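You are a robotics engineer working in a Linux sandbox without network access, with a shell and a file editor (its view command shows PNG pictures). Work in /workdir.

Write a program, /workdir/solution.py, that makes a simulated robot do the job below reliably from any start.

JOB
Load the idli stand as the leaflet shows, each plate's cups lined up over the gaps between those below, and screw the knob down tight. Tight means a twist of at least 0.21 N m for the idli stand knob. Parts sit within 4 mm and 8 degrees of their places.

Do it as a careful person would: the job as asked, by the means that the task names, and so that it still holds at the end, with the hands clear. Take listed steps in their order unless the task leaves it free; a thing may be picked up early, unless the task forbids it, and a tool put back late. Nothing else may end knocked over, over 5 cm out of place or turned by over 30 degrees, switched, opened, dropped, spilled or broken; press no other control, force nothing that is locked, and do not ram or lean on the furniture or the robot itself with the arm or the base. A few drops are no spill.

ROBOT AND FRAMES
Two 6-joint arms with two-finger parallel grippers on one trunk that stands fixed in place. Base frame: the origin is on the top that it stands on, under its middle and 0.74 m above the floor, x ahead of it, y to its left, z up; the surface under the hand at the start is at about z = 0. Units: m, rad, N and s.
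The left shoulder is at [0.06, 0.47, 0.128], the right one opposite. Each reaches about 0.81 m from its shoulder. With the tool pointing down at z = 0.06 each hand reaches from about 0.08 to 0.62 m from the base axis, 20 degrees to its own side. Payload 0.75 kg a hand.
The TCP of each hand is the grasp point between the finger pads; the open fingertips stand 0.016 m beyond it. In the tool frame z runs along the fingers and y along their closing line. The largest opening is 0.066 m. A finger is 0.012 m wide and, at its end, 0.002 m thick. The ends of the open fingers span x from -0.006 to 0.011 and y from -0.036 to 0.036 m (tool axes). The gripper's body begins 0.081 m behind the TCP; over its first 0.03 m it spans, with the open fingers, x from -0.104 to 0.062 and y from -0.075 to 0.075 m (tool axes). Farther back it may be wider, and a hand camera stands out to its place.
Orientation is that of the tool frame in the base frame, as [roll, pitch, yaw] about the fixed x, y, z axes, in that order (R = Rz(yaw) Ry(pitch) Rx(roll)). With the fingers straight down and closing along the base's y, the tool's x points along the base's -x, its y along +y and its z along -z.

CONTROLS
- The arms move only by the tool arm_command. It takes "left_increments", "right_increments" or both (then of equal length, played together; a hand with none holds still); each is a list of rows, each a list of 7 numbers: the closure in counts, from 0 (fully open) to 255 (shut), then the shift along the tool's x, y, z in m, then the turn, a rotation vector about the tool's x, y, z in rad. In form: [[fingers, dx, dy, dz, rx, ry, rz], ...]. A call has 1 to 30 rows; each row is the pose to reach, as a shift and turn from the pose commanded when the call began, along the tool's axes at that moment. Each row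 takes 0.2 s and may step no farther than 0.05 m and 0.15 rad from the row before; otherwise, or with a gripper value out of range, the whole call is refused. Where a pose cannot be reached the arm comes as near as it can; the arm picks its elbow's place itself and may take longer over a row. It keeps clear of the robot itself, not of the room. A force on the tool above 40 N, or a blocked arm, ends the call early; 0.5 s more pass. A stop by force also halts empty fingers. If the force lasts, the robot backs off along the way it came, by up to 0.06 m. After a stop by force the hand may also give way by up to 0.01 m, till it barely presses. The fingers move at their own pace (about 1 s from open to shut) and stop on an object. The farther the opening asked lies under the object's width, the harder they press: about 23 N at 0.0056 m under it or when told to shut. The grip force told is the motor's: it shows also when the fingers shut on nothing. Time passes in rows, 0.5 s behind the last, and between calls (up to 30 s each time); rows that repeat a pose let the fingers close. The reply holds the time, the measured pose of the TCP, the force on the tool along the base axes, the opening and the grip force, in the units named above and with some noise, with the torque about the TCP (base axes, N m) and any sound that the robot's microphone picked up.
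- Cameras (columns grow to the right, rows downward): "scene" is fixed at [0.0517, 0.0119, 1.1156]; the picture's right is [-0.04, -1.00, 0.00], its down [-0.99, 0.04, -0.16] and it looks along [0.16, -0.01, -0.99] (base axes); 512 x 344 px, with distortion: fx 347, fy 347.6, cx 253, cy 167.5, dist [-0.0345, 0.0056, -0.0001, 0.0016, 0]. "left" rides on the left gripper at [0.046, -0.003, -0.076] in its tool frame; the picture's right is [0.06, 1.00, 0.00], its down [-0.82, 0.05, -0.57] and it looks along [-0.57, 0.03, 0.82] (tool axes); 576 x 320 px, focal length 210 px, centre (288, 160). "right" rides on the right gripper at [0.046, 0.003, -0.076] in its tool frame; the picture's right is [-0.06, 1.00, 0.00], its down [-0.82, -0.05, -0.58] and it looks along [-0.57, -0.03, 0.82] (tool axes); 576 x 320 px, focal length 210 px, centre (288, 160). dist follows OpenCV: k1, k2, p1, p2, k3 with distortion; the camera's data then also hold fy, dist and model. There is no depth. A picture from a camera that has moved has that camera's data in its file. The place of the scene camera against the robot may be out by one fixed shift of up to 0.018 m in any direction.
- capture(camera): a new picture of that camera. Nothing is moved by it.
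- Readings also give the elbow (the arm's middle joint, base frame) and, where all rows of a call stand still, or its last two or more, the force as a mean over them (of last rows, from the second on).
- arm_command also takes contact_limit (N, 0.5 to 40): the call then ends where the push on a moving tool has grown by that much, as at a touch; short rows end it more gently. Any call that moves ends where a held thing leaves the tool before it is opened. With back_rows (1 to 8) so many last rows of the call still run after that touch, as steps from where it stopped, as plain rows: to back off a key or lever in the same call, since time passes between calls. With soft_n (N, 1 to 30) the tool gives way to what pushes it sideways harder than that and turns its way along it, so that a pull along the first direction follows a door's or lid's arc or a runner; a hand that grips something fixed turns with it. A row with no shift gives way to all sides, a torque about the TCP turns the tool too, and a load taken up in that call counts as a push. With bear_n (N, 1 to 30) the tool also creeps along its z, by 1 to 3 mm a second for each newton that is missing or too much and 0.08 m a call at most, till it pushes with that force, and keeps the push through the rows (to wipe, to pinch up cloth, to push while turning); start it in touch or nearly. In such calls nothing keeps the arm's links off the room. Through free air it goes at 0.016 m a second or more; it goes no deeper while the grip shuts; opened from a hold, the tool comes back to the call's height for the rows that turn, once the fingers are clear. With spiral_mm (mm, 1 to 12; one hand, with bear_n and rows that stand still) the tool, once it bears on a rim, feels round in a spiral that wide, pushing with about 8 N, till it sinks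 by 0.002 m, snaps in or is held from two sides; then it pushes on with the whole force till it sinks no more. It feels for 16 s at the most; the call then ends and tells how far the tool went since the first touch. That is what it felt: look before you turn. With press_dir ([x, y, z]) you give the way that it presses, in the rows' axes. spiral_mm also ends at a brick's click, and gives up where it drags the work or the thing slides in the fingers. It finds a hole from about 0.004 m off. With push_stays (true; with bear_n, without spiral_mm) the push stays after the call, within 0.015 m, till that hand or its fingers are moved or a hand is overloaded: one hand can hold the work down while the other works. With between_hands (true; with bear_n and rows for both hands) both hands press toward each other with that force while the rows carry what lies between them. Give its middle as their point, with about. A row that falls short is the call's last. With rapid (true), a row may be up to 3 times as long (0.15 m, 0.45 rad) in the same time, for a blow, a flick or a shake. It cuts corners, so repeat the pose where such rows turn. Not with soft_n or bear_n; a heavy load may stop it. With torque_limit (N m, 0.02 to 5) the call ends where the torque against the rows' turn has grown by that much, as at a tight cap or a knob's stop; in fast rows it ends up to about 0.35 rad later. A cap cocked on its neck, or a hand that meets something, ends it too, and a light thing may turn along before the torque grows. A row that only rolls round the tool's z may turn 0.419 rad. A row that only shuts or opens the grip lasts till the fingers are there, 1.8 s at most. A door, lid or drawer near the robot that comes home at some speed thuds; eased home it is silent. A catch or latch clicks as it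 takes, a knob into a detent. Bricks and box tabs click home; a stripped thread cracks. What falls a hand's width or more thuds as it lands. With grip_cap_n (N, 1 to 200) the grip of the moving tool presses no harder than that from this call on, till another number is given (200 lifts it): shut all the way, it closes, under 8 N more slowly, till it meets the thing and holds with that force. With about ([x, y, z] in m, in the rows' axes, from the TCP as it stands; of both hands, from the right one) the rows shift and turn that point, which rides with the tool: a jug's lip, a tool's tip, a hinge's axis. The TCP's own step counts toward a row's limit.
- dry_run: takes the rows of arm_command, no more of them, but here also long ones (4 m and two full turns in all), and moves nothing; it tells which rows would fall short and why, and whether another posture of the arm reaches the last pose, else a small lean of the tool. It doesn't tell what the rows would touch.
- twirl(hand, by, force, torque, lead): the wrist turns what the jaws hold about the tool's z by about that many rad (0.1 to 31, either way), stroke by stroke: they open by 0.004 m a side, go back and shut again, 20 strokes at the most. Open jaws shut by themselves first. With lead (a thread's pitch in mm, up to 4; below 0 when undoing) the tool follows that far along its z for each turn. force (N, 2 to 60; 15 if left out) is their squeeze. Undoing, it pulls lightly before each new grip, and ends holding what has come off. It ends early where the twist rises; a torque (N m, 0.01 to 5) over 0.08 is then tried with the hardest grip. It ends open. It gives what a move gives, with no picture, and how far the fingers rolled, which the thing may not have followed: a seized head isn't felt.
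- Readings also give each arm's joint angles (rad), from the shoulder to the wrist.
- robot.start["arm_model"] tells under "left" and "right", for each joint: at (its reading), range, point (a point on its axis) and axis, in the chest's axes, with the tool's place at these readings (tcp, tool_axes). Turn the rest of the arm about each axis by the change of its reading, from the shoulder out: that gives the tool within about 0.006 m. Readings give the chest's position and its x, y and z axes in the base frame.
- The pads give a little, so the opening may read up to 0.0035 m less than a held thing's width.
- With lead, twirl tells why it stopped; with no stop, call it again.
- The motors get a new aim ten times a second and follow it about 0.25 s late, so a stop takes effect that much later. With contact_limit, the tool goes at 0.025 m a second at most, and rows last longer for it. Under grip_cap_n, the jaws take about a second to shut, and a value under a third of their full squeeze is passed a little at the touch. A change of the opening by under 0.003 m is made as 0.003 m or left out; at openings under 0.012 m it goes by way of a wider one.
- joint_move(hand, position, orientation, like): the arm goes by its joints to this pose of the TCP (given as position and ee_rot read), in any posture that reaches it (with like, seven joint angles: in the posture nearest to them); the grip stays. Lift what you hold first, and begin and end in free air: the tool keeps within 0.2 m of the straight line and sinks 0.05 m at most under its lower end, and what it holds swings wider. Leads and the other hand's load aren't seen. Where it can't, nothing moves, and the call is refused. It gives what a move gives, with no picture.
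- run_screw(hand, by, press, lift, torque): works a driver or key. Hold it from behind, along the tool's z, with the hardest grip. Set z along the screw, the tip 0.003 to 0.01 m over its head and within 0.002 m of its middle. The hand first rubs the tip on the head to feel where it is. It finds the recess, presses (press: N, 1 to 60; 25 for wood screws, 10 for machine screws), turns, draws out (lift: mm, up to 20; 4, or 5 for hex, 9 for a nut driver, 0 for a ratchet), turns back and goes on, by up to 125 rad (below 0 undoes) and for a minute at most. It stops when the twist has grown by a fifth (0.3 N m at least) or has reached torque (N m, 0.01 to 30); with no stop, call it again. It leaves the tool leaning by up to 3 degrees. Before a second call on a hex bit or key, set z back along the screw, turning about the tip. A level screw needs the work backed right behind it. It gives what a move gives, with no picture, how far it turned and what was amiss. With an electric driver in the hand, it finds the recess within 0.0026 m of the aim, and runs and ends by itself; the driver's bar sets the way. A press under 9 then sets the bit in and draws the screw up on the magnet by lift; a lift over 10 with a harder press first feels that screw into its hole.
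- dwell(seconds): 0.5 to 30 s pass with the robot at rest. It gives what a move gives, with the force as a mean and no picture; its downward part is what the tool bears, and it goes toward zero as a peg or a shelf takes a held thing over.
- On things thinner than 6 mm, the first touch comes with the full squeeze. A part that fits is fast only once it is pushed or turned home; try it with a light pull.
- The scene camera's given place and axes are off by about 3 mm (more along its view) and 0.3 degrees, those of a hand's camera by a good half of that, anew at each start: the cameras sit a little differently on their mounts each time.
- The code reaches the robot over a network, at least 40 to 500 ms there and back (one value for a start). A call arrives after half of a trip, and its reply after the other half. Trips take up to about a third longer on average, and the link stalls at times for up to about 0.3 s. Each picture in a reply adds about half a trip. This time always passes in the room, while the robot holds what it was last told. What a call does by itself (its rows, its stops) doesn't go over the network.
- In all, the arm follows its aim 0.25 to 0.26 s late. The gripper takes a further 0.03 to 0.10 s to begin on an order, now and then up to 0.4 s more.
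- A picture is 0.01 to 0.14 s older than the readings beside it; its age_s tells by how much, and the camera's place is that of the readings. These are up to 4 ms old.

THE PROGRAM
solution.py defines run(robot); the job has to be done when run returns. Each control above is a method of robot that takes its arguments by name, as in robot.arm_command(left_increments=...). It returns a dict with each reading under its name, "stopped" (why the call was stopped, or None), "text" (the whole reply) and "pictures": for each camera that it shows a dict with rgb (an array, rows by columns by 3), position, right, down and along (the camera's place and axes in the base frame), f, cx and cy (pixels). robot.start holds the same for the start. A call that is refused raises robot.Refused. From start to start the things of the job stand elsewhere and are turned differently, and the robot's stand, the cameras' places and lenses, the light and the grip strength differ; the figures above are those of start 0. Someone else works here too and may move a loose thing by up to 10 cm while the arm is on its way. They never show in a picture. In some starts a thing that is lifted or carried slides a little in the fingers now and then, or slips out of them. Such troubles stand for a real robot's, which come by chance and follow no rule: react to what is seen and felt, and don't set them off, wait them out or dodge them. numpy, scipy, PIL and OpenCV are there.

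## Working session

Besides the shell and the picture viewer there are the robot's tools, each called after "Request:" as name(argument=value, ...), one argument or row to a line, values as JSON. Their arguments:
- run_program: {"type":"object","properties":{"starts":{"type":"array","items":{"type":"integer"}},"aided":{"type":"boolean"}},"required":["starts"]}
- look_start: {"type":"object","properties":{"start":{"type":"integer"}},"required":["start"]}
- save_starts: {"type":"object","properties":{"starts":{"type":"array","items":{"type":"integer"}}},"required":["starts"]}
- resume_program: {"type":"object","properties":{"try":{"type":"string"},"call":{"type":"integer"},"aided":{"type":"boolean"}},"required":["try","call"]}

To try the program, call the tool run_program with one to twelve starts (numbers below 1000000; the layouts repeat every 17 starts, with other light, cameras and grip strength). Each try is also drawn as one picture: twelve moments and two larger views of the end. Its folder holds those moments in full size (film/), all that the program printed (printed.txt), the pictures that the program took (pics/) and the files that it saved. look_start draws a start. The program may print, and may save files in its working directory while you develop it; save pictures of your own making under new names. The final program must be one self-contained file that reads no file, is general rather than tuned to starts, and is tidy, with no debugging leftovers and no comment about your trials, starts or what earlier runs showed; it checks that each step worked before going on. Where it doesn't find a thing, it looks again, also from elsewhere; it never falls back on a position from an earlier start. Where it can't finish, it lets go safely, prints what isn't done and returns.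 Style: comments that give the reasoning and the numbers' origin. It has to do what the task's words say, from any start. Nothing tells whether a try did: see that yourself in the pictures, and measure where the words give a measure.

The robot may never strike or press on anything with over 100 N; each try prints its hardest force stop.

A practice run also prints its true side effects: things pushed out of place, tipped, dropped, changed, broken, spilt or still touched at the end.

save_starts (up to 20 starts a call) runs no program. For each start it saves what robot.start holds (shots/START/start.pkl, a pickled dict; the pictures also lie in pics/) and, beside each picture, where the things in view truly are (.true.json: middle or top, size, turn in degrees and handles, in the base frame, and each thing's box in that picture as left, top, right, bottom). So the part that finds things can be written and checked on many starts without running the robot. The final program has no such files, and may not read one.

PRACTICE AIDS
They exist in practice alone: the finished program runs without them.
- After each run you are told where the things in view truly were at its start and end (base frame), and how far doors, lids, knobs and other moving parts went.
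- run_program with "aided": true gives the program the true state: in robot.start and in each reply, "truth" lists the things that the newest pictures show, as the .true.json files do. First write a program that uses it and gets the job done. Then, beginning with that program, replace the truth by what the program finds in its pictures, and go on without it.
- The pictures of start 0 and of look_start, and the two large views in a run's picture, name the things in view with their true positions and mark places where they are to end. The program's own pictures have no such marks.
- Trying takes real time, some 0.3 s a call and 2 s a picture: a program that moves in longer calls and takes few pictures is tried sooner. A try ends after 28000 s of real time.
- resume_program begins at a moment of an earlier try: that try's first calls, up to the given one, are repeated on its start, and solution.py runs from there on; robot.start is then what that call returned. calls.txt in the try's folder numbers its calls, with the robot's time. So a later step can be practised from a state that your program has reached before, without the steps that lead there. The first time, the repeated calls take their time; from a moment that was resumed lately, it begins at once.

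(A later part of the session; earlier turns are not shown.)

View /workdir/runs/002_start1/pics/000_scene.png

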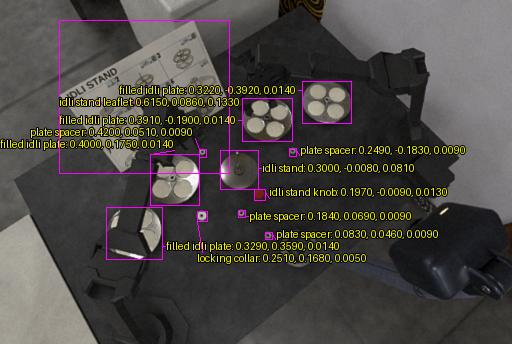

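```bash
cd /workdir; mkdir -p dev v; cat > dev/mont.py <<'E'
import pickle, numpy as np, cv2, json
def load(s): return pickle.load(open(f'shots/{s}/start.pkl','rb'))
for name,ss in (('a',range(0,9)),('b',range(9,17))):
    ims=[]
    for s in ss:
        im=load(s)['pictures']['scene']['rgb'][:,:,::-1].copy()
        cv2.putText(im,str(s),(5,20),0,0.7,(0,255,255),2); 
        ims.append(im)
    print([i.shape for i in ims])
    while len(ims)<9: ims.append(ims[0]*0)
    cv2.imwrite(f'v/scene_{name}.png',np.vstack([np.hstack(ims[i*3:i*3+3]) for i in range(3)]))
for s in range(17):
    d=load(s); p=d['pictures']['scene']
    print(s,p['position'],p['along'],p['f'],p['dist'], d['left_position'],d['right_position'], d['chest position'], d['pictures']['left']['f'], d['pictures']['right']['f'])
for s in range(17):
    t=json.load(open(f'shots/{s}/pics/000_scene.true.json'))
    print(s)
    for x in t['things']: print('   ',x['name'],x['centre'],x['size'],x['yaw'],x['tilt'],x['foot_top_z'], 'box' in x)
E
python3 dev/mont.py
```

```text
[(344, 512, 3), (344, 512, 3), (344, 512, 3), (344, 512, 3), (344, 512, 3), (344, 512, 3), (344, 512, 3), (344, 512, 3), (344, 512, 3)]
[(344, 512, 3), (344, 512, 3), (344, 512, 3), (344, 512, 3), (344, 512, 3), (344, 512, 3), (344, 512, 3), (344, 512, 3)]
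0 [0.0517 0.0119 1.1156] [ 0.1588 -0.0068 -0.9873] 347.0 [-0.0345  0.0056 -0.0001  0.0016  0.    ] [0.3636, 0.208, 0.215] [0.2818, -0.0692, 0.2683] [-0.0001, 0.0, 0.1281] 210.5 210.5
1 [-0.0397  0.2049  1.0465] [ 0.2851 -0.2168 -0.9337] 353.8 [-0.0345  0.0056 -0.0001  0.0016  0.    ] [0.3338, 0.1198, 0.2646] [0.3344, -0.1167, 0.255] [-0.0002, -0.0001, 0.1279] 210.5 210.5
2 [-0.1553  0.2663  1.4425] [ 0.2507 -0.1921 -0.9488] 444.2 [-0.0345  0.0056 -0.0001  0.0016  0.    ] [0.3425, 0.0899, 0.2137] [0.3189, -0.1549, 0.2152] [-0.0001, 0.0001, 0.128] 210.5 210.5
3 [-0.0169  0.0828  1.1274] [ 0.2376 -0.0804 -0.968 ] 433.2 [-0.0345  0.0056 -0.0001  0.0016  0.    ] [0.2907, -0.0029, 0.213] [0.3394, -0.3405, 0.2931] [-0.0001, -0.0001, 0.1282] 210.5 210.5
4 [-0.0886 -0.0524  1.4512] [ 0.2723  0.0413 -0.9613] 449.8 [-0.0345  0.0056 -0.0001  0.0016  0.    ] [0.3154, 0.162, 0.2732] [0.3329, -0.1206, 0.2149] [0.0, 0.0001, 0.1279] 210.5 210.5
5 [-9.0000e-04  1.9600e-02  1.0366e+00] [ 0.1896 -0.0418 -0.981 ] 369.9 [-0.0345  0.0056 -0.0001  0.0016  0.    ] [0.3554, 0.2212, 0.2414] [0.2835, -0.0633, 0.2448] [0.0002, -0.0002, 0.128] 210.5 210.5
6 [-0.051   0.149   1.1097] [ 0.2614 -0.153  -0.953 ] 384.3 [-0.0345  0.0056 -0.0001  0.0016  0.    ] [0.3408, 0.0986, 0.2148] [0.3259, -0.138, 0.2155] [-0.0, -0.0001, 0.1281] 210.5 210.5
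7 [-0.1344  0.5218  0.907 ] [ 0.3944 -0.4466 -0.8031] 425.7 [-0.0345  0.0056 -0.0001  0.0016  0.    ] [0.3262, 0.1376, 0.2149] [0.3298, -0.1302, 0.2488] [-0.0001, 0.0001, 0.1279] 210.5 210.5
8 [ 0.0254 -0.3412  1.0433] [ 0.108   0.2542 -0.9611] 336.6 [-0.0345  0.0056 -0.0001  0.0016  0.    ] [0.3451, 0.0803, 0.2146] [0.3094, -0.173, 0.2731] [-0.0001, -0.0, 0.1279] 210.5 210.5
9 [0.0276 0.9434 0.4769] [ 0.239  -0.8795 -0.4115] 449.8 [-0.0345  0.0056 -0.0001  0.0016  0.    ] [0.3153, 0.1626, 0.2365] [0.3234, -0.1446, 0.2499] [0.0001, 0.0002, 0.1279] 210.5 210.5
10 [0.0438 0.1703 1.0551] [ 0.1586 -0.2052 -0.9658] 301.3 [-0.0345  0.0056 -0.0001  0.0016  0.    ] [0.3439, 0.0869, 0.2451] [0.3744, -0.1866, 0.2151] [-0.0, -0.0001, 0.128] 210.5 210.5
11 [-0.0176  0.2094  1.0486] [ 0.325  -0.279  -0.9036] 411.4 [-0.0345  0.0056 -0.0001  0.0016  0.    ] [0.3442, 0.0842, 0.2139] [0.3066, -0.1785, 0.2368] [-0.0001, -0.0001, 0.1279] 210.5 210.5
12 [-0.6317  1.1012  1.0526] [ 0.5002 -0.6996 -0.5103] 449.8 [-0.0345  0.0056 -0.0001  0.0016  0.    ] [0.3503, 0.0542, 0.2134] [0.3654, -0.2036, 0.2151] [-0.0, -0.0002, 0.1278] 210.5 210.5
13 [-0.3894  1.1768  0.4929] [ 0.4757 -0.8325 -0.2841] 449.8 [-0.0345  0.0056 -0.0001  0.0016  0.    ] [0.3693, 0.1961, 0.2149] [0.2762, -0.0913, 0.2744] [0.0, -0.0001, 0.1278] 210.5 210.5
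14 [-0.1102  0.2081  1.0501] [ 0.3502 -0.1262 -0.9281] 402.4 [-0.0345  0.0056 -0.0001  0.0016  0.    ] [0.2777, 0.2208, 0.3197] [0.2834, -0.0594, 0.2493] [0.0001, -0.0001, 0.1279] 210.5 210.5
15 [ 0.0455 -0.0702  1.1185] [ 0.1878 -0.0213 -0.982 ] 414.4 [-0.0345  0.0056 -0.0001  0.0016  0.    ] [0.3331, 0.1215, 0.2153] [0.3126, -0.1675, 0.2428] [-0.0, -0.0002, 0.1282] 210.5 210.5
16 [-0.0952  0.0141  1.0142] [ 0.3302  0.0055 -0.9439] 409.1 [-0.0345  0.0056 -0.0001  0.0016  0.    ] [0.3228, 0.1466, 0.2662] [0.3634, -0.2074, 0.2158] [0.0001, -0.0001, 0.128] 210.5 210.5
0
    idli stand [0.309, 0.042, 0.081] [0.12, 0.12, 0.162] -92.0 0 [0.0, 0.162] True
    plate spacer [0.467, 0.034, 0.009] [0.019, 0.019, 0.017] 110.0 0 [0.0, 0.017] True
    filled idli plate [0.359, 0.229, 0.014] [0.166, 0.166, 0.027] -92.0 0 [0.0, 0.027] True
    plate spacer [0.161, 0.188, 0.009] [0.019, 0.019, 0.017] 74.0 0 [0.0, 0.017] True
    filled idli plate [0.379, -0.136, 0.014] [0.166, 0.166, 0.027] -8.0 0 [0.0, 0.027] True
    plate spacer [0.237, 0.14, 0.009] [0.019, 0.019, 0.017] 112.0 0 [0.0, 0.017] True
    filled idli plate [0.363, 0.477, 0.014] [0.166, 0.166, 0.027] -77.0 0 [0.0, 0.027] True
    plate spacer [0.22, -0.12, 0.009] [0.019, 0.019, 0.017] -22.0 0 [0.0, 0.017] True
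    filled idli plate [0.149, -0.296, 0.014] [0.166, 0.166, 0.027] 160.0 0 [0.0, 0.027] True
    locking collar [0.41, 0.097, 0.005] [0.028, 0.028, 0.009] 117.0 0 [0.0, 0.009] True
    idli stand knob [0.142, 0.049, 0.013] [0.033, 0.033, 0.026] -66.0 0 [0.0, 0.026] True
    idli stand leaflet [0.61, 0.047, 0.133] [0.42, 0.193, 0.265] -91.0 0 [0.0, 0.265] True
1
    idli stand [0.3, -0.008, 0.081] [0.12, 0.12, 0.162] 86.0 0 [0.0, 0.162] True
    plate spacer [0.083, 0.046, 0.009] [0.019, 0.019, 0.017] 63.0 0 [0.0, 0.017] True
    filled idli plate [0.4, 0.175, 0.014] [0.166, 0.166, 0.027] -82.0 0 [0.0, 0.027] True
    plate spacer [0.42, 0.051, 0.009] [0.019, 0.019, 0.017] -44.0 0 [0.0, 0.017] True
    filled idli plate [0.391, -0.19, 0.014] [0.166, 0.166, 0.027] -95.0 0 [0.0, 0.027] True
    plate spacer [0.184, 0.069, 0.009] [0.019, 0.019, 0.017] 136.0 0 [0.0, 0.017] True
    filled idli plate [0.329, 0.359, 0.014] [0.166, 0.166, 0.027] -64.0 0 [0.0, 0.027] True
    plate spacer [0.249, -0.183, 0.009] [0.019, 0.019, 0.017] -116.0 0 [0.0, 0.017] True
    filled idli plate [0.322, -0.392, 0.014] [0.166, 0.166, 0.027] -92.0 0 [0.0, 0.027] True
    locking collar [0.251, 0.168, 0.005] [0.028, 0.028, 0.009] 126.0 0 [0.0, 0.009] True
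    idli stand knob [0.197, -0.009, 0.013] [0.033, 0.033, 0.026] -118.0 0 [0.0, 0.026] True
    idli stand leaflet [0.615, 0.086, 0.133] [0.42, 0.193, 0.265] -91.0 0 [0.0, 0.265] True
2
    idli stand [0.31, -0.01, 0.081] [0.12, 0.12, 0.162] -90.0 0 [0.0, 0.162] True
    plate spacer [0.199, 0.023, 0.009] [0.019, 0.019, 0.017] 95.0 0 [0.0, 0.017] True
    filled idli plate [0.381, 0.185, 0.014] [0.166, 0.166, 0.027] -105.0 0 [0.0, 0.027] True
    plate spacer [0.265, -0.096, 0.009] [0.019, 0.019, 0.017] 121.0 0 [0.0, 0.017] True
    filled idli plate [0.37, -0.219, 0.014] [0.166, 0.166, 0.027] -99.0 0 [0.0, 0.027] True
    plate spacer [0.113, 0.024, 0.009] [0.019, 0.019, 0.017] 18.0 0 [0.0, 0.017] True
    filled idli plate [0.267, 0.433, 0.014] [0.166, 0.166, 0.027] 161.0 0 [0.0, 0.027] True
    plate spacer [0.208, -0.189, 0.009] [0.019, 0.019, 0.017] 169.0 0 [0.0, 0.017] True
    filled idli plate [0.292, -0.442, 0.014] [0.166, 0.166, 0.027] 8.0 0 [0.0, 0.027] True
    locking collar [0.221, 0.086, 0.005] [0.028, 0.028, 0.009] 85.0 0 [0.0, 0.009] True
    idli stand knob [0.174, -0.052, 0.013] [0.033, 0.033, 0.026] -86.0 0 [0.0, 0.026] True
    idli stand leaflet [0.609, -0.01, 0.133] [0.42, 0.193, 0.265] -90.0 0 [0.0, 0.265] True
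3
    idli stand [0.26, -0.068, 0.081] [0.12, 0.12, 0.162] -90.0 0 [0.0, 0.162] True
    plate spacer [0.049, -0.078, 0.009] [0.019, 0.019, 0.017] 60.0 0 [0.0, 0.017] True
    filled idli plate [0.353, 0.103, 0.014] [0.166, 0.166, 0.027] -93.0 0 [0.0, 0.027] True
    plate spacer [0.081, -0.009, 0.009] [0.019, 0.019, 0.017] 179.0 0 [0.0, 0.017] True
    filled idli plate [0.349, -0.269, 0.014] [0.166, 0.166, 0.027] -97.0 0 [0.0, 0.027] True
    plate spacer [0.133, -0.021, 0.009] [0.019, 0.019, 0.017] 76.0 0 [0.0, 0.017] True
    filled idli plate [0.3, 0.324, 0.014] [0.166, 0.166, 0.027] -58.0 0 [0.0, 0.027] True
    plate spacer [0.093, -0.222, 0.009] [0.019, 0.019, 0.017] 91.0 0 [0.0, 0.017] True
    filled idli plate [0.271, -0.512, 0.014] [0.166, 0.166, 0.027] -11.0 0 [0.0, 0.027] True
    locking collar [0.108, -0.125, 0.005] [0.028, 0.028, 0.009] 11.0 0 [0.0, 0.009] True
    idli stand knob [0.214, -0.224, 0.013] [0.033, 0.033, 0.026] -79.0 0 [0.0, 0.026] True
    idli stand leaflet [0.568, -0.072, 0.133] [0.42, 0.193, 0.265] -90.0 0 [0.0, 0.265] True
4
    idli stand [0.337, 0.048, 0.081] [0.12, 0.12, 0.162] -83.0 0 [0.0, 0.162] True
    plate spacer [0.279, 0.143, 0.009] [0.019, 0.019, 0.017] -172.0 0 [0.0, 0.017] True
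    filled idli plate [0.409, 0.222, 0.014] [0.166, 0.166, 0.027] -85.0 0 [0.0, 0.027] True
    plate spacer [0.167, 0.067, 0.009] [0.019, 0.019, 0.017] -154.0 0 [0.0, 0.017] True
    filled idli plate [0.393, -0.159, 0.014] [0.166, 0.166, 0.027] -96.0 0 [0.0, 0.027] True
    plate spacer [0.209, -0.07, 0.009] [0.019, 0.019, 0.017] -58.0 0 [0.0, 0.017] True
    filled idli plate [0.334, 0.437, 0.014] [0.166, 0.166, 0.027] 91.0 0 [0.0, 0.027] True
    plate spacer [0.116, 0.014, 0.009] [0.019, 0.019, 0.017] -19.0 0 [0.0, 0.017] True
    filled idli plate [0.31, -0.397, 0.014] [0.166, 0.166, 0.027] 100.0 0 [0.0, 0.027] True
    locking collar [0.12, 0.109, 0.005] [0.028, 0.028, 0.009] -17.0 0 [0.0, 0.009] True
    idli stand knob [0.175, -0.011, 0.013] [0.033, 0.033, 0.026] -71.0 0 [0.0, 0.026] True
    idli stand leaflet [0.616, 0.034, 0.133] [0.42, 0.193, 0.265] -91.0 0 [0.0, 0.265] True
5
    idli stand [0.248, 0.034, 0.081] [0.12, 0.12, 0.162] -93.0 0 [0.0, 0.162] True
    plate spacer [0.37, 0.045, 0.009] [0.019, 0.019, 0.017] -161.0 0 [0.0, 0.017] True
    filled idli plate [0.358, 0.27, 0.014] [0.166, 0.166, 0.027] -98.0 0 [0.0, 0.027] True
    plate spacer [0.144, 0.05, 0.009] [0.019, 0.019, 0.017] -139.0 0 [0.0, 0.017] True
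    filled idli plate [0.34, -0.154, 0.014] [0.166, 0.166, 0.027] -104.0 0 [0.0, 0.027] True
    plate spacer [0.405, 0.12, 0.009] [0.019, 0.019, 0.017] -44.0 0 [0.0, 0.017] True
    filled idli plate [0.189, 0.308, 0.014] [0.166, 0.166, 0.027] -95.0 0 [0.0, 0.027] True
    plate spacer [0.109, -0.25, 0.009] [0.019, 0.019, 0.017] 115.0 0 [0.0, 0.017] True
    filled idli plate [0.234, -0.321, 0.014] [0.166, 0.166, 0.027] -93.0 0 [0.0, 0.027] True
    locking collar [0.122, 0.156, 0.005] [0.028, 0.028, 0.009] -118.0 0 [0.0, 0.009] True
    idli stand knob [0.141, -0.018, 0.013] [0.033, 0.033, 0.026] -73.0 0 [0.0, 0.026] True
    idli stand leaflet [0.568, 0.015, 0.133] [0.42, 0.193, 0.265] -89.0 0 [0.0, 0.265] True
6
    idli stand [0.307, -0.005, 0.081] [0.12, 0.12, 0.162] 171.0 0 [0.0, 0.162] True
    plate spacer [0.466, 0.03, 0.009] [0.019, 0.019, 0.017] -60.0 0 [0.0, 0.017] False
    filled idli plate [0.411, 0.192, 0.014] [0.166, 0.166, 0.027] -83.0 0 [0.0, 0.027] True
    plate spacer [0.184, -0.21, 0.009] [0.019, 0.019, 0.017] -168.0 0 [0.0, 0.017] True
    filled idli plate [0.384, -0.192, 0.014] [0.166, 0.166, 0.027] -105.0 0 [0.0, 0.027] True
    plate spacer [0.171, 0.01, 0.009] [0.019, 0.019, 0.017] -74.0 0 [0.0, 0.017] True
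    filled idli plate [0.332, 0.413, 0.014] [0.166, 0.166, 0.027] 10.0 0 [0.0, 0.027] True
    plate spacer [0.162, -0.254, 0.009] [0.019, 0.019, 0.017] 143.0 0 [0.0, 0.017] True
    filled idli plate [0.27, -0.437, 0.014] [0.166, 0.166, 0.027] 116.0 0 [0.0, 0.027] True
    locking collar [0.191, -0.094, 0.005] [0.028, 0.028, 0.009] 34.0 0 [0.0, 0.009] True
    idli stand knob [0.142, -0.04, 0.013] [0.033, 0.033, 0.026] 97.0 0 [0.0, 0.026] True
    idli stand leaflet [0.616, -0.022, 0.133] [0.42, 0.193, 0.265] -90.0 0 [0.0, 0.265] True
7
    idli stand [0.323, -0.01, 0.081] [0.12, 0.12, 0.162] -99.0 0 [0.0, 0.162] True
    plate spacer [0.199, 0.067, 0.009] [0.019, 0.019, 0.017] 143.0 0 [0.0, 0.017] True
    filled idli plate [0.389, 0.173, 0.014] [0.166, 0.166, 0.027] -84.0 0 [0.0, 0.027] True
    plate spacer [0.081, -0.015, 0.009] [0.019, 0.019, 0.017] 176.0 0 [0.0, 0.017] True
    filled idli plate [0.4, -0.195, 0.014] [0.166, 0.166, 0.027] -104.0 0 [0.0, 0.027] True
    plate spacer [0.104, -0.063, 0.009] [0.019, 0.019, 0.017] 119.0 0 [0.0, 0.017] True
    filled idli plate [0.404, 0.402, 0.014] [0.166, 0.166, 0.027] -171.0 0 [0.0, 0.027] True
    plate spacer [0.234, -0.231, 0.009] [0.019, 0.019, 0.017] 120.0 0 [0.0, 0.017] True
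    filled idli plate [0.341, -0.434, 0.014] [0.166, 0.166, 0.027] 48.0 0 [0.0, 0.027] True
    locking collar [0.453, -0.024, 0.005] [0.028, 0.028, 0.009] -80.0 0 [0.0, 0.009] True
    idli stand knob [0.157, -0.029, 0.013] [0.033, 0.033, 0.026] -121.0 0 [0.0, 0.026] True
    idli stand leaflet [0.615, -0.016, 0.133] [0.42, 0.193, 0.265] -91.0 0 [0.0, 0.265] True
8
    idli stand [0.335, -0.05, 0.081] [0.12, 0.12, 0.162] -91.0 0 [0.0, 0.162] True
    plate spacer [0.197, -0.165, 0.009] [0.019, 0.019, 0.017] -97.0 0 [0.0, 0.017] True
    filled idli plate [0.39, 0.15, 0.014] [0.166, 0.166, 0.027] -80.0 0 [0.0, 0.027] True
    filled idli plate [0.396, -0.237, 0.014] [0.166, 0.166, 0.027] -98.0 0 [0.0, 0.027] True
    plate spacer [0.246, -0.143, 0.009] [0.019, 0.019, 0.017] -159.0 0 [0.0, 0.017] True
    filled idli plate [0.189, 0.305, 0.014] [0.166, 0.166, 0.027] -87.0 0 [0.0, 0.027] True
    plate spacer [0.212, -0.264, 0.009] [0.019, 0.019, 0.017] -17.0 0 [0.0, 0.017] True
    filled idli plate [0.267, -0.425, 0.014] [0.166, 0.166, 0.027] -87.0 0 [0.0, 0.027] True
    locking collar [0.11, -0.048, 0.005] [0.028, 0.028, 0.009] -137.0 0 [0.0, 0.009] True
    idli stand knob [0.22, -0.022, 0.013] [0.033, 0.033, 0.026] -28.0 0 [0.0, 0.026] True
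    idli stand leaflet [0.609, -0.06, 0.133] [0.42, 0.193, 0.265] -90.0 0 [0.0, 0.265] True
9
    idli stand [0.37, 0.023, 0.081] [0.12, 0.12, 0.162] -165.0 0 [0.0, 0.162] True
    filled idli plate [0.4, 0.225, 0.014] [0.166, 0.166, 0.027] -82.0 0 [0.0, 0.027] True
    plate spacer [0.193, 0.061, 0.009] [0.019, 0.019, 0.017] 72.0 0 [0.0, 0.017] True
    filled idli plate [0.34, -0.17, 0.014] [0.166, 0.166, 0.027] 163.0 0 [0.0, 0.027] True
    plate spacer [0.237, 0.11, 0.009] [0.019, 0.019, 0.017] 142.0 0 [0.0, 0.017] True
    filled idli plate [0.253, 0.405, 0.014] [0.166, 0.166, 0.027] -64.0 0 [0.0, 0.027] True
    plate spacer [0.194, -0.066, 0.009] [0.019, 0.019, 0.017] 87.0 0 [0.0, 0.017] True
    filled idli plate [0.366, -0.413, 0.014] [0.166, 0.166, 0.027] 64.0 0 [0.0, 0.027] True
    locking collar [0.241, 0.064, 0.005] [0.028, 0.028, 0.009] 160.0 0 [0.0, 0.009] True
    idli stand knob [0.192, 0.001, 0.013] [0.033, 0.033, 0.026] -96.0 0 [0.0, 0.026] True
    idli stand leaflet [0.609, 0.033, 0.133] [0.42, 0.193, 0.265] -89.0 0 [0.0, 0.265] True
10
    idli stand [0.357, -0.01, 0.081] [0.12, 0.12, 0.162] -83.0 0 [0.0, 0.162] True
    plate spacer [0.202, 0.066, 0.009] [0.019, 0.019, 0.017] 177.0 0 [0.0, 0.017] True
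    filled idli plate [0.4, 0.175, 0.014] [0.166, 0.166, 0.027] -82.0 0 [0.0, 0.027] True
    plate spacer [0.252, -0.213, 0.009] [0.019, 0.019, 0.017] 160.0 0 [0.0, 0.017] True
    filled idli plate [0.39, -0.191, 0.014] [0.166, 0.166, 0.027] -102.0 0 [0.0, 0.027] True
    plate spacer [0.15, -0.095, 0.009] [0.019, 0.019, 0.017] -172.0 0 [0.0, 0.017] True
    filled idli plate [0.249, 0.295, 0.014] [0.166, 0.166, 0.027] -90.0 0 [0.0, 0.027] True
    plate spacer [0.154, -0.235, 0.009] [0.019, 0.019, 0.017] -132.0 0 [0.0, 0.017] True
    filled idli plate [0.327, -0.371, 0.014] [0.166, 0.166, 0.027] -121.0 0 [0.0, 0.027] True
    locking collar [0.196, 0.136, 0.005] [0.028, 0.028, 0.009] 35.0 0 [0.0, 0.009] True
    idli stand knob [0.237, -0.13, 0.013] [0.033, 0.033, 0.026] -71.0 0 [0.0, 0.026] True
    idli stand leaflet [0.615, -0.035, 0.133] [0.42, 0.193, 0.265] -90.0 0 [0.0, 0.265] True
11
    idli stand [0.313, -0.067, 0.081] [0.12, 0.12, 0.162] -88.0 0 [0.0, 0.162] True
    plate spacer [0.113, -0.152, 0.009] [0.019, 0.019, 0.017] -160.0 0 [0.0, 0.017] True
    filled idli plate [0.384, 0.113, 0.014] [0.166, 0.166, 0.027] -90.0 0 [0.0, 0.027] True
    plate spacer [0.153, 0.001, 0.009] [0.019, 0.019, 0.017] 37.0 0 [0.0, 0.017] True
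    filled idli plate [0.359, -0.247, 0.014] [0.166, 0.166, 0.027] -97.0 0 [0.0, 0.027] True
    plate spacer [0.258, 0.068, 0.009] [0.019, 0.019, 0.017] -159.0 0 [0.0, 0.017] True
    filled idli plate [0.381, 0.348, 0.014] [0.166, 0.166, 0.027] -135.0 0 [0.0, 0.027] True
    plate spacer [0.101, -0.34, 0.009] [0.019, 0.019, 0.017] -166.0 0 [0.0, 0.017] True
    filled idli plate [0.273, -0.395, 0.014] [0.166, 0.166, 0.027] -87.0 0 [0.0, 0.027] True
    locking collar [0.189, 0.071, 0.005] [0.028, 0.028, 0.009] -158.0 0 [0.0, 0.009] True
    idli stand knob [0.135, -0.055, 0.013] [0.033, 0.033, 0.026] -76.0 0 [0.0, 0.026] True
    idli stand leaflet [0.614, -0.048, 0.133] [0.42, 0.193, 0.265] -91.0 0 [0.0, 0.265] True
12
    idli stand [0.32, -0.059, 0.081] [0.12, 0.12, 0.162] -89.0 0 [0.0, 0.162] True
    plate spacer [0.15, -0.059, 0.009] [0.019, 0.019, 0.017] -93.0 0 [0.0, 0.017] True
    filled idli plate [0.382, 0.145, 0.014] [0.166, 0.166, 0.027] -82.0 0 [0.0, 0.027] True
    plate spacer [0.392, -0.424, 0.009] [0.019, 0.019, 0.017] -46.0 0 [0.0, 0.017] False
    filled idli plate [0.4, -0.245, 0.014] [0.166, 0.166, 0.027] -104.0 0 [0.0, 0.027] True
    plate spacer [0.268, -0.191, 0.009] [0.019, 0.019, 0.017] -157.0 0 [0.0, 0.017] True
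    filled idli plate [0.207, 0.312, 0.014] [0.166, 0.166, 0.027] -80.0 0 [0.0, 0.027] True
    plate spacer [0.151, -0.117, 0.009] [0.019, 0.019, 0.017] -168.0 0 [0.0, 0.017] True
    filled idli plate [0.273, -0.426, 0.014] [0.166, 0.166, 0.027] -91.0 0 [0.0, 0.027] True
    locking collar [0.231, 0.099, 0.005] [0.028, 0.028, 0.009] -111.0 0 [0.0, 0.009] True
    idli stand knob [0.184, -0.003, 0.013] [0.033, 0.033, 0.026] -83.0 0 [0.0, 0.026] True
    idli stand leaflet [0.609, -0.06, 0.133] [0.42, 0.193, 0.265] -90.0 0 [0.0, 0.265] True
13
    idli stand [0.31, -0.01, 0.081] [0.12, 0.12, 0.162] -90.0 0 [0.0, 0.162] True
    plate spacer [0.417, -0.017, 0.009] [0.019, 0.019, 0.017] -180.0 0 [0.0, 0.017] False
    filled idli plate [0.378, 0.181, 0.014] [0.166, 0.166, 0.027] 0.0 0 [0.0, 0.027] True
    plate spacer [0.09, 0.087, 0.009] [0.019, 0.019, 0.017] 164.0 0 [0.0, 0.017] True
    filled idli plate [0.377, -0.173, 0.014] [0.166, 0.166, 0.027] -91.0 0 [0.0, 0.027] True
    plate spacer [0.043, 0.207, 0.009] [0.019, 0.019, 0.017] 7.0 0 [0.0, 0.017] True
    filled idli plate [0.256, 0.423, 0.014] [0.166, 0.166, 0.027] 20.0 0 [0.0, 0.027] True
    plate spacer [0.227, 0.153, 0.009] [0.019, 0.019, 0.017] 88.0 0 [0.0, 0.017] False
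    filled idli plate [0.38, -0.39, 0.014] [0.166, 0.166, 0.027] -62.0 0 [0.0, 0.027] True
    locking collar [0.226, -0.139, 0.005] [0.028, 0.028, 0.009] 101.0 0 [0.0, 0.009] True
    idli stand knob [0.137, -0.019, 0.013] [0.033, 0.033, 0.026] -114.0 0 [0.0, 0.026] True
    idli stand leaflet [0.612, 0.013, 0.133] [0.42, 0.193, 0.265] -89.0 0 [0.0, 0.265] True
14
    idli stand [0.346, 0.046, 0.081] [0.12, 0.12, 0.162] -84.0 0 [0.0, 0.162] True
    plate spacer [0.202, 0.057, 0.009] [0.019, 0.019, 0.017] -74.0 0 [0.0, 0.017] True
    filled idli plate [0.369, 0.217, 0.014] [0.166, 0.166, 0.027] -94.0 0 [0.0, 0.027] True
    plate spacer [0.137, 0.095, 0.009] [0.019, 0.019, 0.017] 14.0 0 [0.0, 0.017] True
    filled idli plate [0.376, -0.137, 0.014] [0.166, 0.166, 0.027] -85.0 0 [0.0, 0.027] True
    plate spacer [0.104, -0.063, 0.009] [0.019, 0.019, 0.017] 106.0 0 [0.0, 0.017] True
    filled idli plate [0.271, 0.438, 0.014] [0.166, 0.166, 0.027] -129.0 0 [0.0, 0.027] True
    plate spacer [0.186, -0.098, 0.009] [0.019, 0.019, 0.017] 28.0 0 [0.0, 0.017] True
    filled idli plate [0.145, -0.273, 0.014] [0.166, 0.166, 0.027] 35.0 0 [0.0, 0.027] True
    locking collar [0.242, 0.257, 0.005] [0.028, 0.028, 0.009] 125.0 0 [0.0, 0.009] True
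    idli stand knob [0.145, 0.022, 0.013] [0.033, 0.033, 0.026] -110.0 0 [0.0, 0.026] True
    idli stand leaflet [0.615, 0.022, 0.133] [0.42, 0.193, 0.265] -90.0 0 [0.0, 0.265] True
15
    idli stand [0.312, -0.001, 0.081] [0.12, 0.12, 0.162] -95.0 0 [0.0, 0.162] True
    plate spacer [0.21, -0.113, 0.009] [0.019, 0.019, 0.017] -107.0 0 [0.0, 0.017] True
    filled idli plate [0.405, 0.192, 0.014] [0.166, 0.166, 0.027] -88.0 0 [0.0, 0.027] True
    plate spacer [0.075, -0.107, 0.009] [0.019, 0.019, 0.017] -106.0 0 [0.0, 0.017] True
    filled idli plate [0.398, -0.222, 0.014] [0.166, 0.166, 0.027] -92.0 0 [0.0, 0.027] True
    plate spacer [0.274, 0.097, 0.009] [0.019, 0.019, 0.017] -67.0 0 [0.0, 0.017] True
    filled idli plate [0.23, 0.3, 0.014] [0.166, 0.166, 0.027] -38.0 0 [0.0, 0.027] True
    plate spacer [0.227, -0.297, 0.009] [0.019, 0.019, 0.017] 179.0 0 [0.0, 0.017] True
    filled idli plate [0.257, -0.45, 0.014] [0.166, 0.166, 0.027] 104.0 0 [0.0, 0.027] True
    locking collar [0.463, 0.055, 0.005] [0.028, 0.028, 0.009] 8.0 0 [0.0, 0.009] True
    idli stand knob [0.206, 0.036, 0.013] [0.033, 0.033, 0.026] -111.0 0 [0.0, 0.026] True
    idli stand leaflet [0.612, 0.009, 0.133] [0.42, 0.193, 0.265] -90.0 0 [0.0, 0.265] True
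16
    idli stand [0.322, -0.003, 0.081] [0.12, 0.12, 0.162] -99.0 0 [0.0, 0.162] True
    plate spacer [0.242, 0.121, 0.009] [0.019, 0.019, 0.017] 31.0 0 [0.0, 0.017] True
    filled idli plate [0.4, 0.189, 0.014] [0.166, 0.166, 0.027] -87.0 0 [0.0, 0.027] True
    plate spacer [0.2, 0.18, 0.009] [0.019, 0.019, 0.017] 110.0 0 [0.0, 0.017] True
    filled idli plate [0.382, -0.206, 0.014] [0.166, 0.166, 0.027] -106.0 0 [0.0, 0.027] True
    plate spacer [0.445, -0.053, 0.009] [0.019, 0.019, 0.017] 11.0 0 [0.0, 0.017] True
    filled idli plate [0.22, 0.333, 0.014] [0.166, 0.166, 0.027] -67.0 0 [0.0, 0.027] True
    plate spacer [0.183, 0.092, 0.009] [0.019, 0.019, 0.017] -110.0 0 [0.0, 0.017] True
    filled idli plate [0.173, -0.296, 0.014] [0.166, 0.166, 0.027] -98.0 0 [0.0, 0.027] True
    locking collar [0.154, -0.057, 0.005] [0.028, 0.028, 0.009] 0.0 0 [0.0, 0.009] True
    idli stand knob [0.205, -0.143, 0.013] [0.033, 0.033, 0.026] -94.0 0 [0.0, 0.026] True
    idli stand leaflet [0.609, -0.01, 0.133] [0.42, 0.193, 0.265] -90.0 0 [0.0, 0.265] True
```

View /workdir/v/scene_a.png

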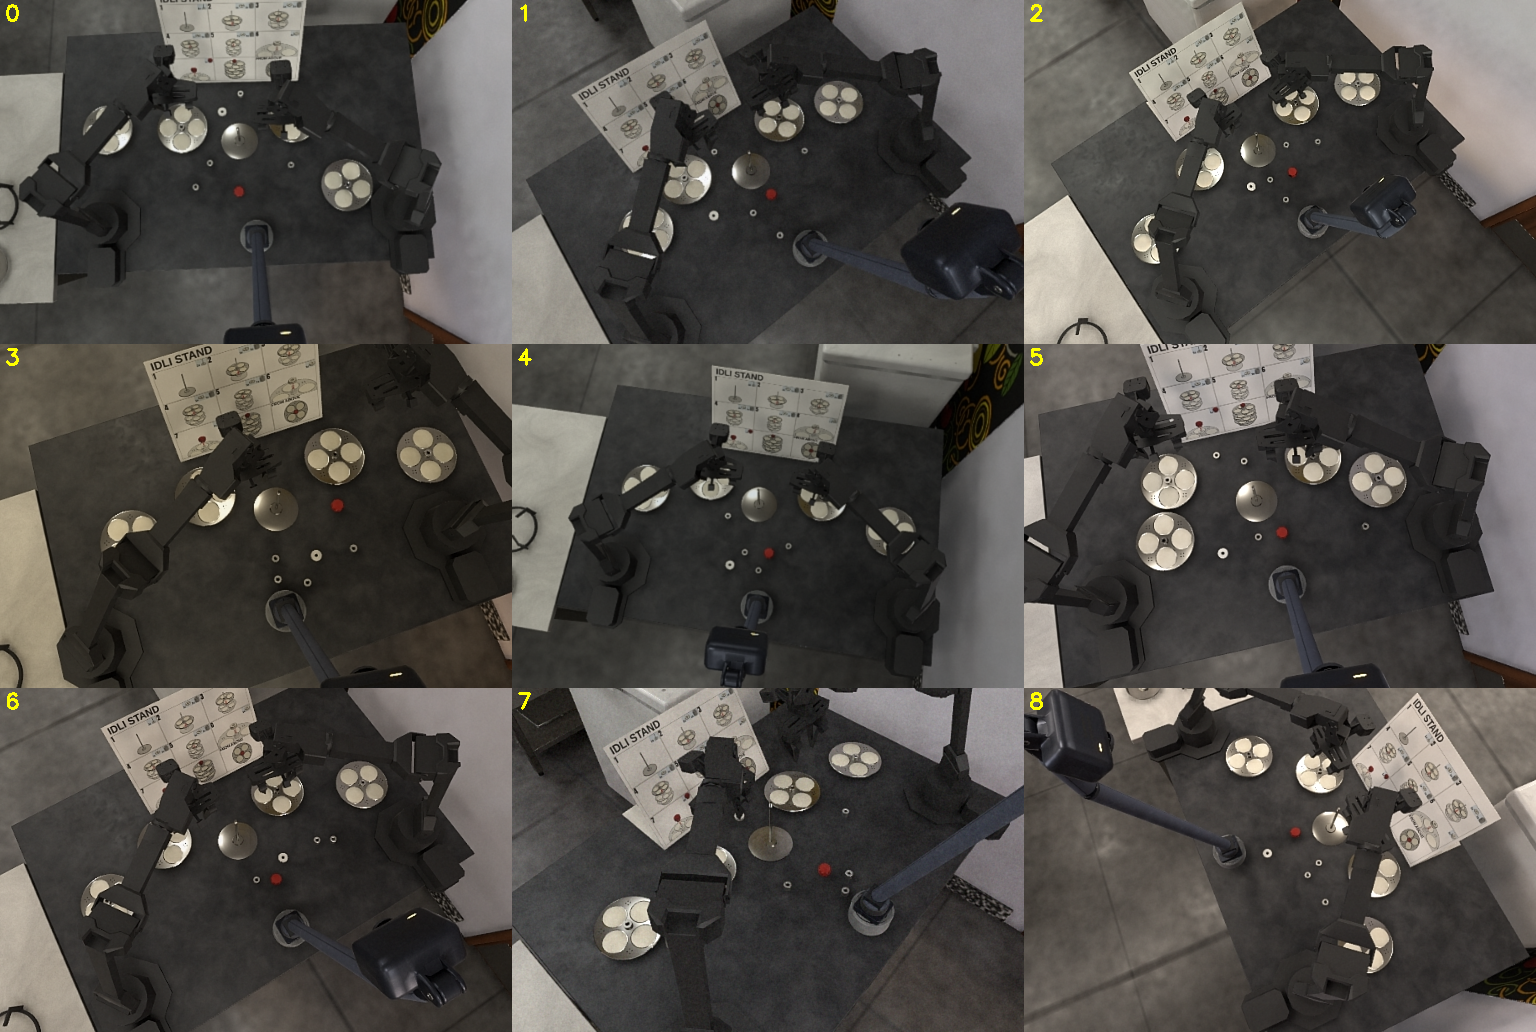

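View /workdir/v/scene_b.png

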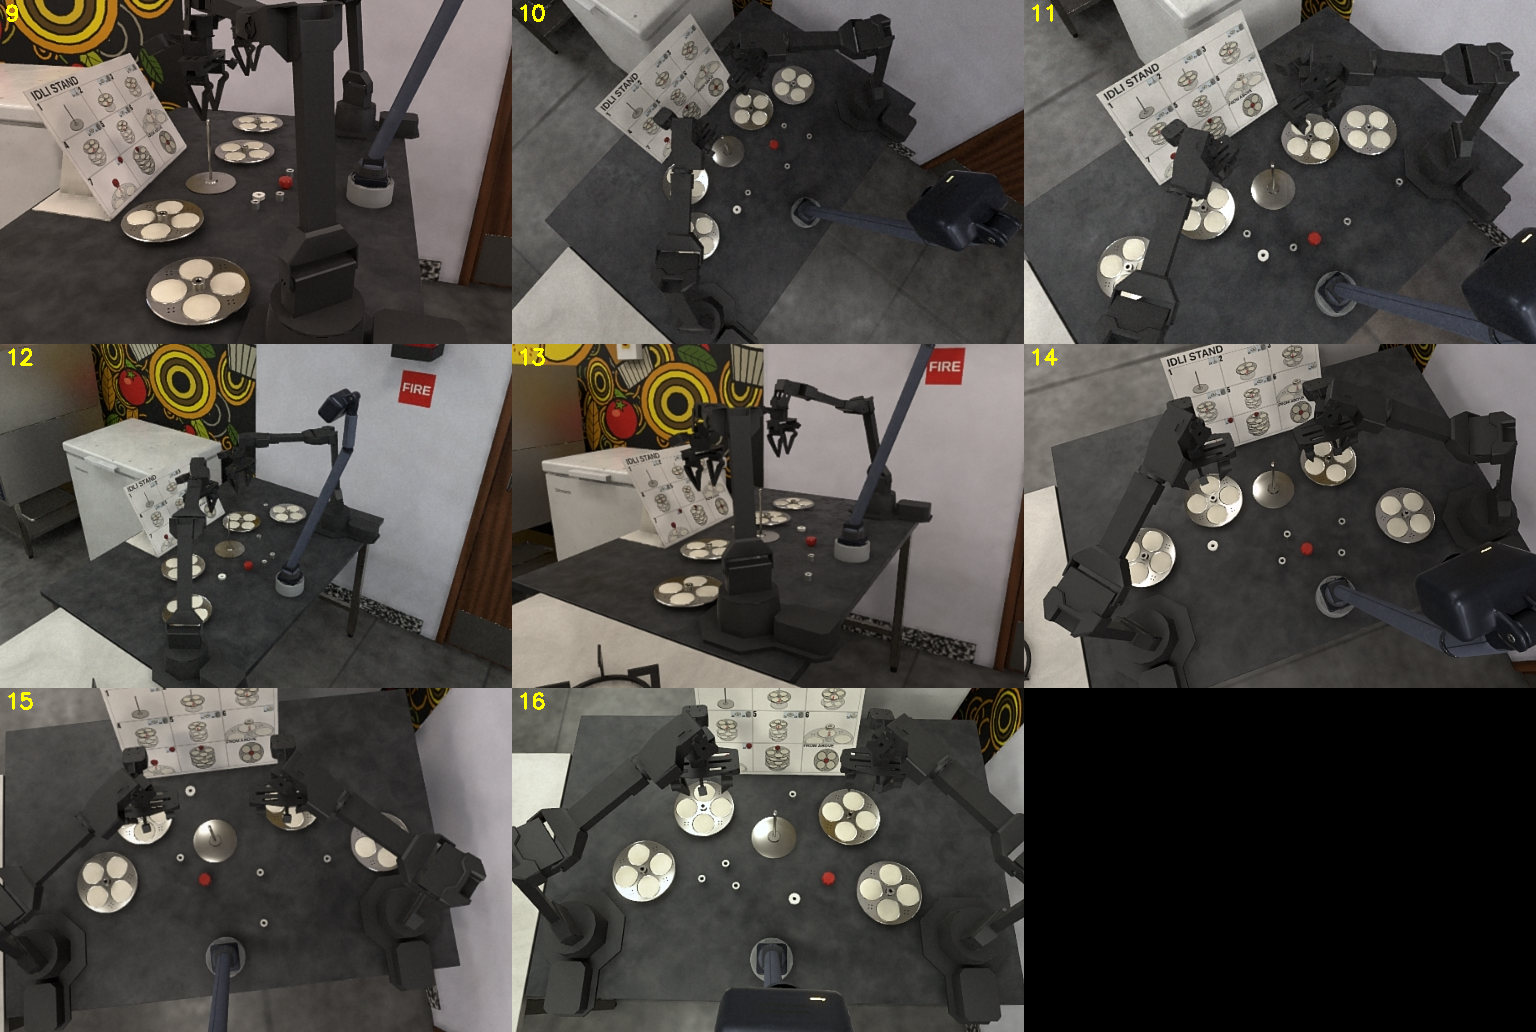

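```bash
cd /workdir; cat > dev/base0.py <<'E'
import numpy as np, cv2, json, time, os, pickle
from scipy.spatial.transform import Rotation as Rot
np.set_printoptions(precision=4, suppress=True, linewidth=200)
def rpy(a): return Rot.from_euler('xyz', a).as_matrix()
def rz(a): return Rot.from_rotvec([0,0,a]).as_matrix()
def ry(a): return Rot.from_rotvec([0,a,0]).as_matrix()
def rx(a): return Rot.from_rotvec([a,0,0]).as_matrix()
DOWN=np.diag([-1.,1,-1])
D=np.pi/180
def tool(yaw,tilt):
    # tilt>0: fingers point forward (along heading yaw)
    return rz(yaw*D)@ry(-tilt*D)@DOWN
class B:
    def __init__(s,robot):
        s.r=robot; s.last=robot.start; s.g={'left':0,'right':0}; s.log=[]
    def pose(s,h): return np.array(s.last[h+'_position']), rpy(s.last[h+'_ee_rot'])
    def move(s,h,p,R,g=None,step=0.03,astep=0.12,hold=1,**kw):
        p0,R0=s.pose(h); p=np.array(p,float)
        if g is not None: s.g[h]=g
        d=R0.T@(p-p0); w=Rot.from_matrix(R0.T@R).as_rotvec()
        n=int(max(1,np.ceil(np.linalg.norm(d)/step),np.ceil(np.linalg.norm(w)/astep)))
        if n>28:
            s.move(h,p0+R0@d/2,R0@Rot.from_rotvec(w/2).as_matrix(),step=step,astep=astep,**kw)
            return s.move(h,p,R,step=step,astep=astep,**kw)
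        rows=[[s.g[h],*(d*(i+1)/n),*(w*(i+1)/n)] for i in range(n)]
        rows+=[rows[-1]]*hold
        s.last=s.r.arm_command(**{h+'_increments':[[float(x) for x in r] for r in rows]},**kw)
        p1,R1=s.pose(h)
        print('move',h,p,'err',(p1-p)*1000,Rot.from_matrix(R1@R.T).as_rotvec()/D,s.last['stopped'],'F',s.last[h+'_contact_force'],'q',s.last[h+'_joint angles'],list(s.last.get('pictures',{})))
        return s.last
    def cap(s,c,name):
        r=s.r.capture(camera=c)
        s.log.append((name,c,r))
        print('cap',name,c)
        return r
    def save(s): pickle.dump(s.log,open('log.pkl','wb'))
E
cat dev/base0.py > solution.py; cat >> solution.py <<'E'
def run(robot):
    print(os.getcwd(), os.listdir('.'), dir(robot))
    b=B(robot)
    r=b.move('left',[0.30,0.35,0.28],tool(0,0)); print(r['text'])
    r=b.cap('left','x'); print(r['text'], list(r))
    for y in (0.16,0.05,-0.07):
      for (x,z) in ((0.50,0.27),(0.46,0.20)):
        if y>0.1: b.move('right',[0.42,y,0.28],tool(0,55))
        b.move('right',[x,y,z],tool(0,55)); b.cap('right',f'leaf{y}_{z}')
    b.save()
E
```

```text
(no output)
```

Request:
run_program(
  starts=[0],
  aided=true,
)

```text
start 0: the program ran to its end; ended at 17 s after 16 calls; force stops 0; side effects: none; picture: runs/003_start0/film.png
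truly, at the start (base frame, m): idli stand middle [0.309, 0.042, 0.081], turned -92.0 degrees; plate spacer middle [0.467, 0.034, 0.009], turned 110.0 degrees; filled idli plate middle [0.359, 0.229, 0.014], turned -92.0 degrees; plate spacer middle [0.161, 0.188, 0.009], turned 74.0 degrees; filled idli plate middle [0.379, -0.136, 0.014], turned -8.0 degrees; plate spacer middle [0.237, 0.14, 0.009], turned 112.0 degrees; filled idli plate middle [0.363, 0.477, 0.014], turned -77.0 degrees; plate spacer middle [0.22, -0.12, 0.009], turned -22.0 degrees; filled idli plate middle [0.149, -0.296, 0.014], turned 160.0 degrees; locking collar middle [0.41, 0.097, 0.005], turned 117.0 degrees; idli stand knob middle [0.142, 0.049, 0.013], turned -66.0 degrees; idli stand leaflet middle [0.61, 0.047, 0.133], turned -91.0 degrees
truly, at the end (base frame, m): idli stand middle [0.309, 0.042, 0.081], turned -92.0 degrees; plate spacer middle [0.467, 0.034, 0.009], turned 110.0 degrees; filled idli plate middle [0.359, 0.229, 0.014], turned -92.0 degrees; plate spacer middle [0.161, 0.188, 0.009], turned 74.0 degrees; filled idli plate middle [0.379, -0.136, 0.014], turned -8.0 degrees; plate spacer middle [0.237, 0.14, 0.009], turned 112.0 degrees; filled idli plate middle [0.363, 0.477, 0.014], turned -77.0 degrees; plate spacer middle [0.22, -0.12, 0.009], turned -22.0 degrees; filled idli plate middle [0.149, -0.296, 0.014], turned 160.0 degrees; locking collar middle [0.41, 0.097, 0.005], turned 117.0 degrees; idli stand knob middle [0.142, 0.049, 0.013], turned -66.0 degrees; idli stand leaflet middle [0.61, 0.047, 0.133], turned -91.0 degrees
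attributes__', '__str__', '__subclasshook__', '__weakref__', '_answer', '_n', 'start']
move left [0.3  0.35 0.28] err [ 3.2 -4.  -1.9] [-0.0229 -0.2292  0.2058] None F [10.3, -7.5, 7.7] q [0.473, -0.274, 0.0, 1.695, -0.002, 1.719, 0.475] []
time: 2.1
left_position: [0.3032, 0.346, 0.2781]
left_ee_rot: [3.142, 0.004, -3.138]
left_contact_force: [10.3, -7.5, 7.7]
left_ft_torque: [-0.11, -0.36, 0.07]
left_width: 0.0659
left_finger_force: 0.0
left_joint angles: [0.473, -0.274, 0.0, 1.695, -0.002, 1.719, 0.475]
left_elbow: [0.0389, 0.481, 0.4332]
right_position: [0.2815, -0.0699, 0.2693]
right_ee_rot: [-3.128, -0.007, -3.14]
right_contact_force: [-5.2, -9.1, -6.3]
right_ft_torque: [0.14, -0.13, 0.02]
right_width: 0.0659
right_finger_force: 0.1
right_joint angles: [1.065, 0.41, 0.0, 0.857, 0.002, 1.89, 1.063]
right_elbow: [0.1441, -0.3171, 0.3792]
left joints allow a turn about the tool's z of: [3.491, -2.443]
chest position: [-0.0001, 0.0, 0.1281]
chest axes: [[1.0, 0.0, 0.0], [0.0, 1.0, 0.0], [0.0, 0.0, 1.0]]
cap x left
taken ['stopped', 'text', 'taken', 'truth', 'pictures']
move right [0.42 0.16 0.28] err [-105.3 -175.3   -7.1] [ 0.0556 41.9938 -0.2099] None F [-5.4, -14.0, -5.5] q [1.14, 0.731, 0.0, 0.291, -0.227, 2.014, 1.033] []
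move right [0.5  0.16 0.27] err [-184.1 -174.5    3.2] [ 0.1166 41.3635 -0.3746] None F [-1.0, -1.6, 3.0] q [1.141, 0.773, 0.0, 0.208, -0.243, 2.049, 1.023] []
cap leaf0.16_0.27 right
move right [0.42 0.16 0.28] err [-103.6 -173.2   -9. ] [-0.2829 41.4207 -0.1521] None F [0.9, -1.3, 2.0] q [1.141, 0.784, 0.0, 0.199, -0.244, 2.051, 1.014] []
move right [0.46 0.16 0.2 ] err [-141.1 -171.8   71.3] [ 0.1012 40.5041 -0.1774] None F [0.6, -1.2, 2.7] q [1.143, 0.785, 0.0, 0.197, -0.258, 2.04, 1.014] []
cap leaf0.16_0.2 right
move right [0.5  0.05 0.27] err [-175.4  -59.6    2.3] [ 0.5362 38.8407 -0.0711] None F [-1.4, -2.3, 3.8] q [1.143, 0.787, 0.0, 0.195, -0.281, 2.016, 1.009] []
cap leaf0.05_0.27 right
move right [0.46 0.05 0.2 ] err [-0.9  0.8 -4.5] [-0.4526  0.3929  0.4289] None F [-9.5, -18.5, -1.0] q [1.145, 0.929, 0.0, 0.471, -0.867, 1.333, 1.162] []
cap leaf0.05_0.2 right
move right [ 0.5  -0.07  0.27] err [  4.8   2.9 -19.7] [-1.4639  0.8881 -0.1099] None F [13.0, 21.4, 4.1] q [0.963, 0.497, 0.0, 1.061, -0.852, 1.115, 1.155] []
cap leaf-0.07_0.27 right
move right [ 0.46 -0.07  0.2 ] err [-0.2 -0.4  1.7] [-0.1828 -0.4051 -0.2398] None F [10.4, 17.7, 1.1] q [1.04, 0.401, 0.0, 1.389, -0.993, 1.018, 1.45] []
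cap leaf-0.07_0.2 right
```

```bash
cd /workdir; ls -R runs/003_start0; head -c 1500 runs/003_start0/printed.txt; cat runs/003_start0/calls.txt | cut -c1-200
```

```text
runs/003_start0:
calls.txt
film
film.png
log.pkl
pics
printed.txt
solution.py

runs/003_start0/film:
00_0s.png
01_0s.png
02_5s.png
03_5s.png
04_5s.png
05_5s.png
06_12s.png
07_12s.png
08_12s.png
09_12s.png
10_17s.png
11_17s.png

runs/003_start0/pics:
000_left.json
000_left.png
000_right.json
000_right.png
000_scene.json
000_scene.png
002_left.json
002_left.png
005_right.json
005_right.png
009_right.json
009_right.png
011_right.json
011_right.png
014_right.json
014_right.png
016_right.json
016_right.png
018_right.json
018_right.png
/workdir/runs/003_start0 ['.link', 'solution.py', 'printed.txt', 'pics'] ['Refused', '__class__', '__delattr__', '__dict__', '__dir__', '__doc__', '__eq__', '__firstlineno__', '__format__', '__ge__', '__getattr__', '__getattribute__', '__getstate__', '__gt__', '__hash__', '__init__', '__init_subclass__', '__le__', '__lt__', '__module__', '__ne__', '__new__', '__reduce__', '__reduce_ex__', '__repr__', '__setattr__', '__sizeof__', '__static_attributes__', '__str__', '__subclasshook__', '__weakref__', '_answer', '_n', 'start']
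move left [0.3  0.35 0.28] err [ 3.2 -4.  -1.9] [-0.0229 -0.2292  0.2058] None F [10.3, -7.5, 7.7] q [0.473, -0.274, 0.0, 1.695, -0.002, 1.719, 0.475] []
time: 2.1
left_position: [0.3032, 0.346, 0.2781]
left_ee_rot: [3.142, 0.004, -3.138]
left_contact_force: [10.3, -7.5, 7.7]
left_ft_torque: [-0.11, -0.36, 0.07]
left_width: 0.0659
left_finger_force: 0.0
left_joint angles: [0.473, -0.274, 0.0, 1.695, -0.002, 1.719, 0.475]
left_elbow: [0.0389, 0.481, 0.4332]
right_position: [0.2815, -0.0699, 0.2693]
right_ee_rot: [-3.128, -0.007, -3.14]
right_contact_force: [-5.2, -9.1, -6.3]
right_ft_torque: [0.14, -0.13, 0.02]
right_width: 0.0659
right_finger_force: 0.1
right_joint angles: [1.065, 0.41, 0.0, 0.857, 0.002, 1.89, 1.063]
right_elbow: [0.1441, -0.3171, 0.3792]
left joints allow a turn about the tool's z of: [3.491, -2.443]
chest position: [-0.0001, 0.0, 0.1281]
chest axes: [[1.0, 0.0, 0.0], [0.0, 1.0, 0.0], [0.0, 0.0, 1.0]]
cap x left
taken ['stopped', 'text',1 2.1 s arm_command
2 2.4 s capture
3 4.0 s arm_command
4 5.0 s arm_command
5 5.3 s capture
6 6.4 s arm_command
7 7.4 s arm_command
8 7.7 s capture
9 8.8 s arm_command
10 9.1 s capture
11 11.6 s arm_command
12 11.9 s capture
13 14.0 s arm_command
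14 14.3 s capture
15 16.1 s arm_command
16 16.4 s capture
```

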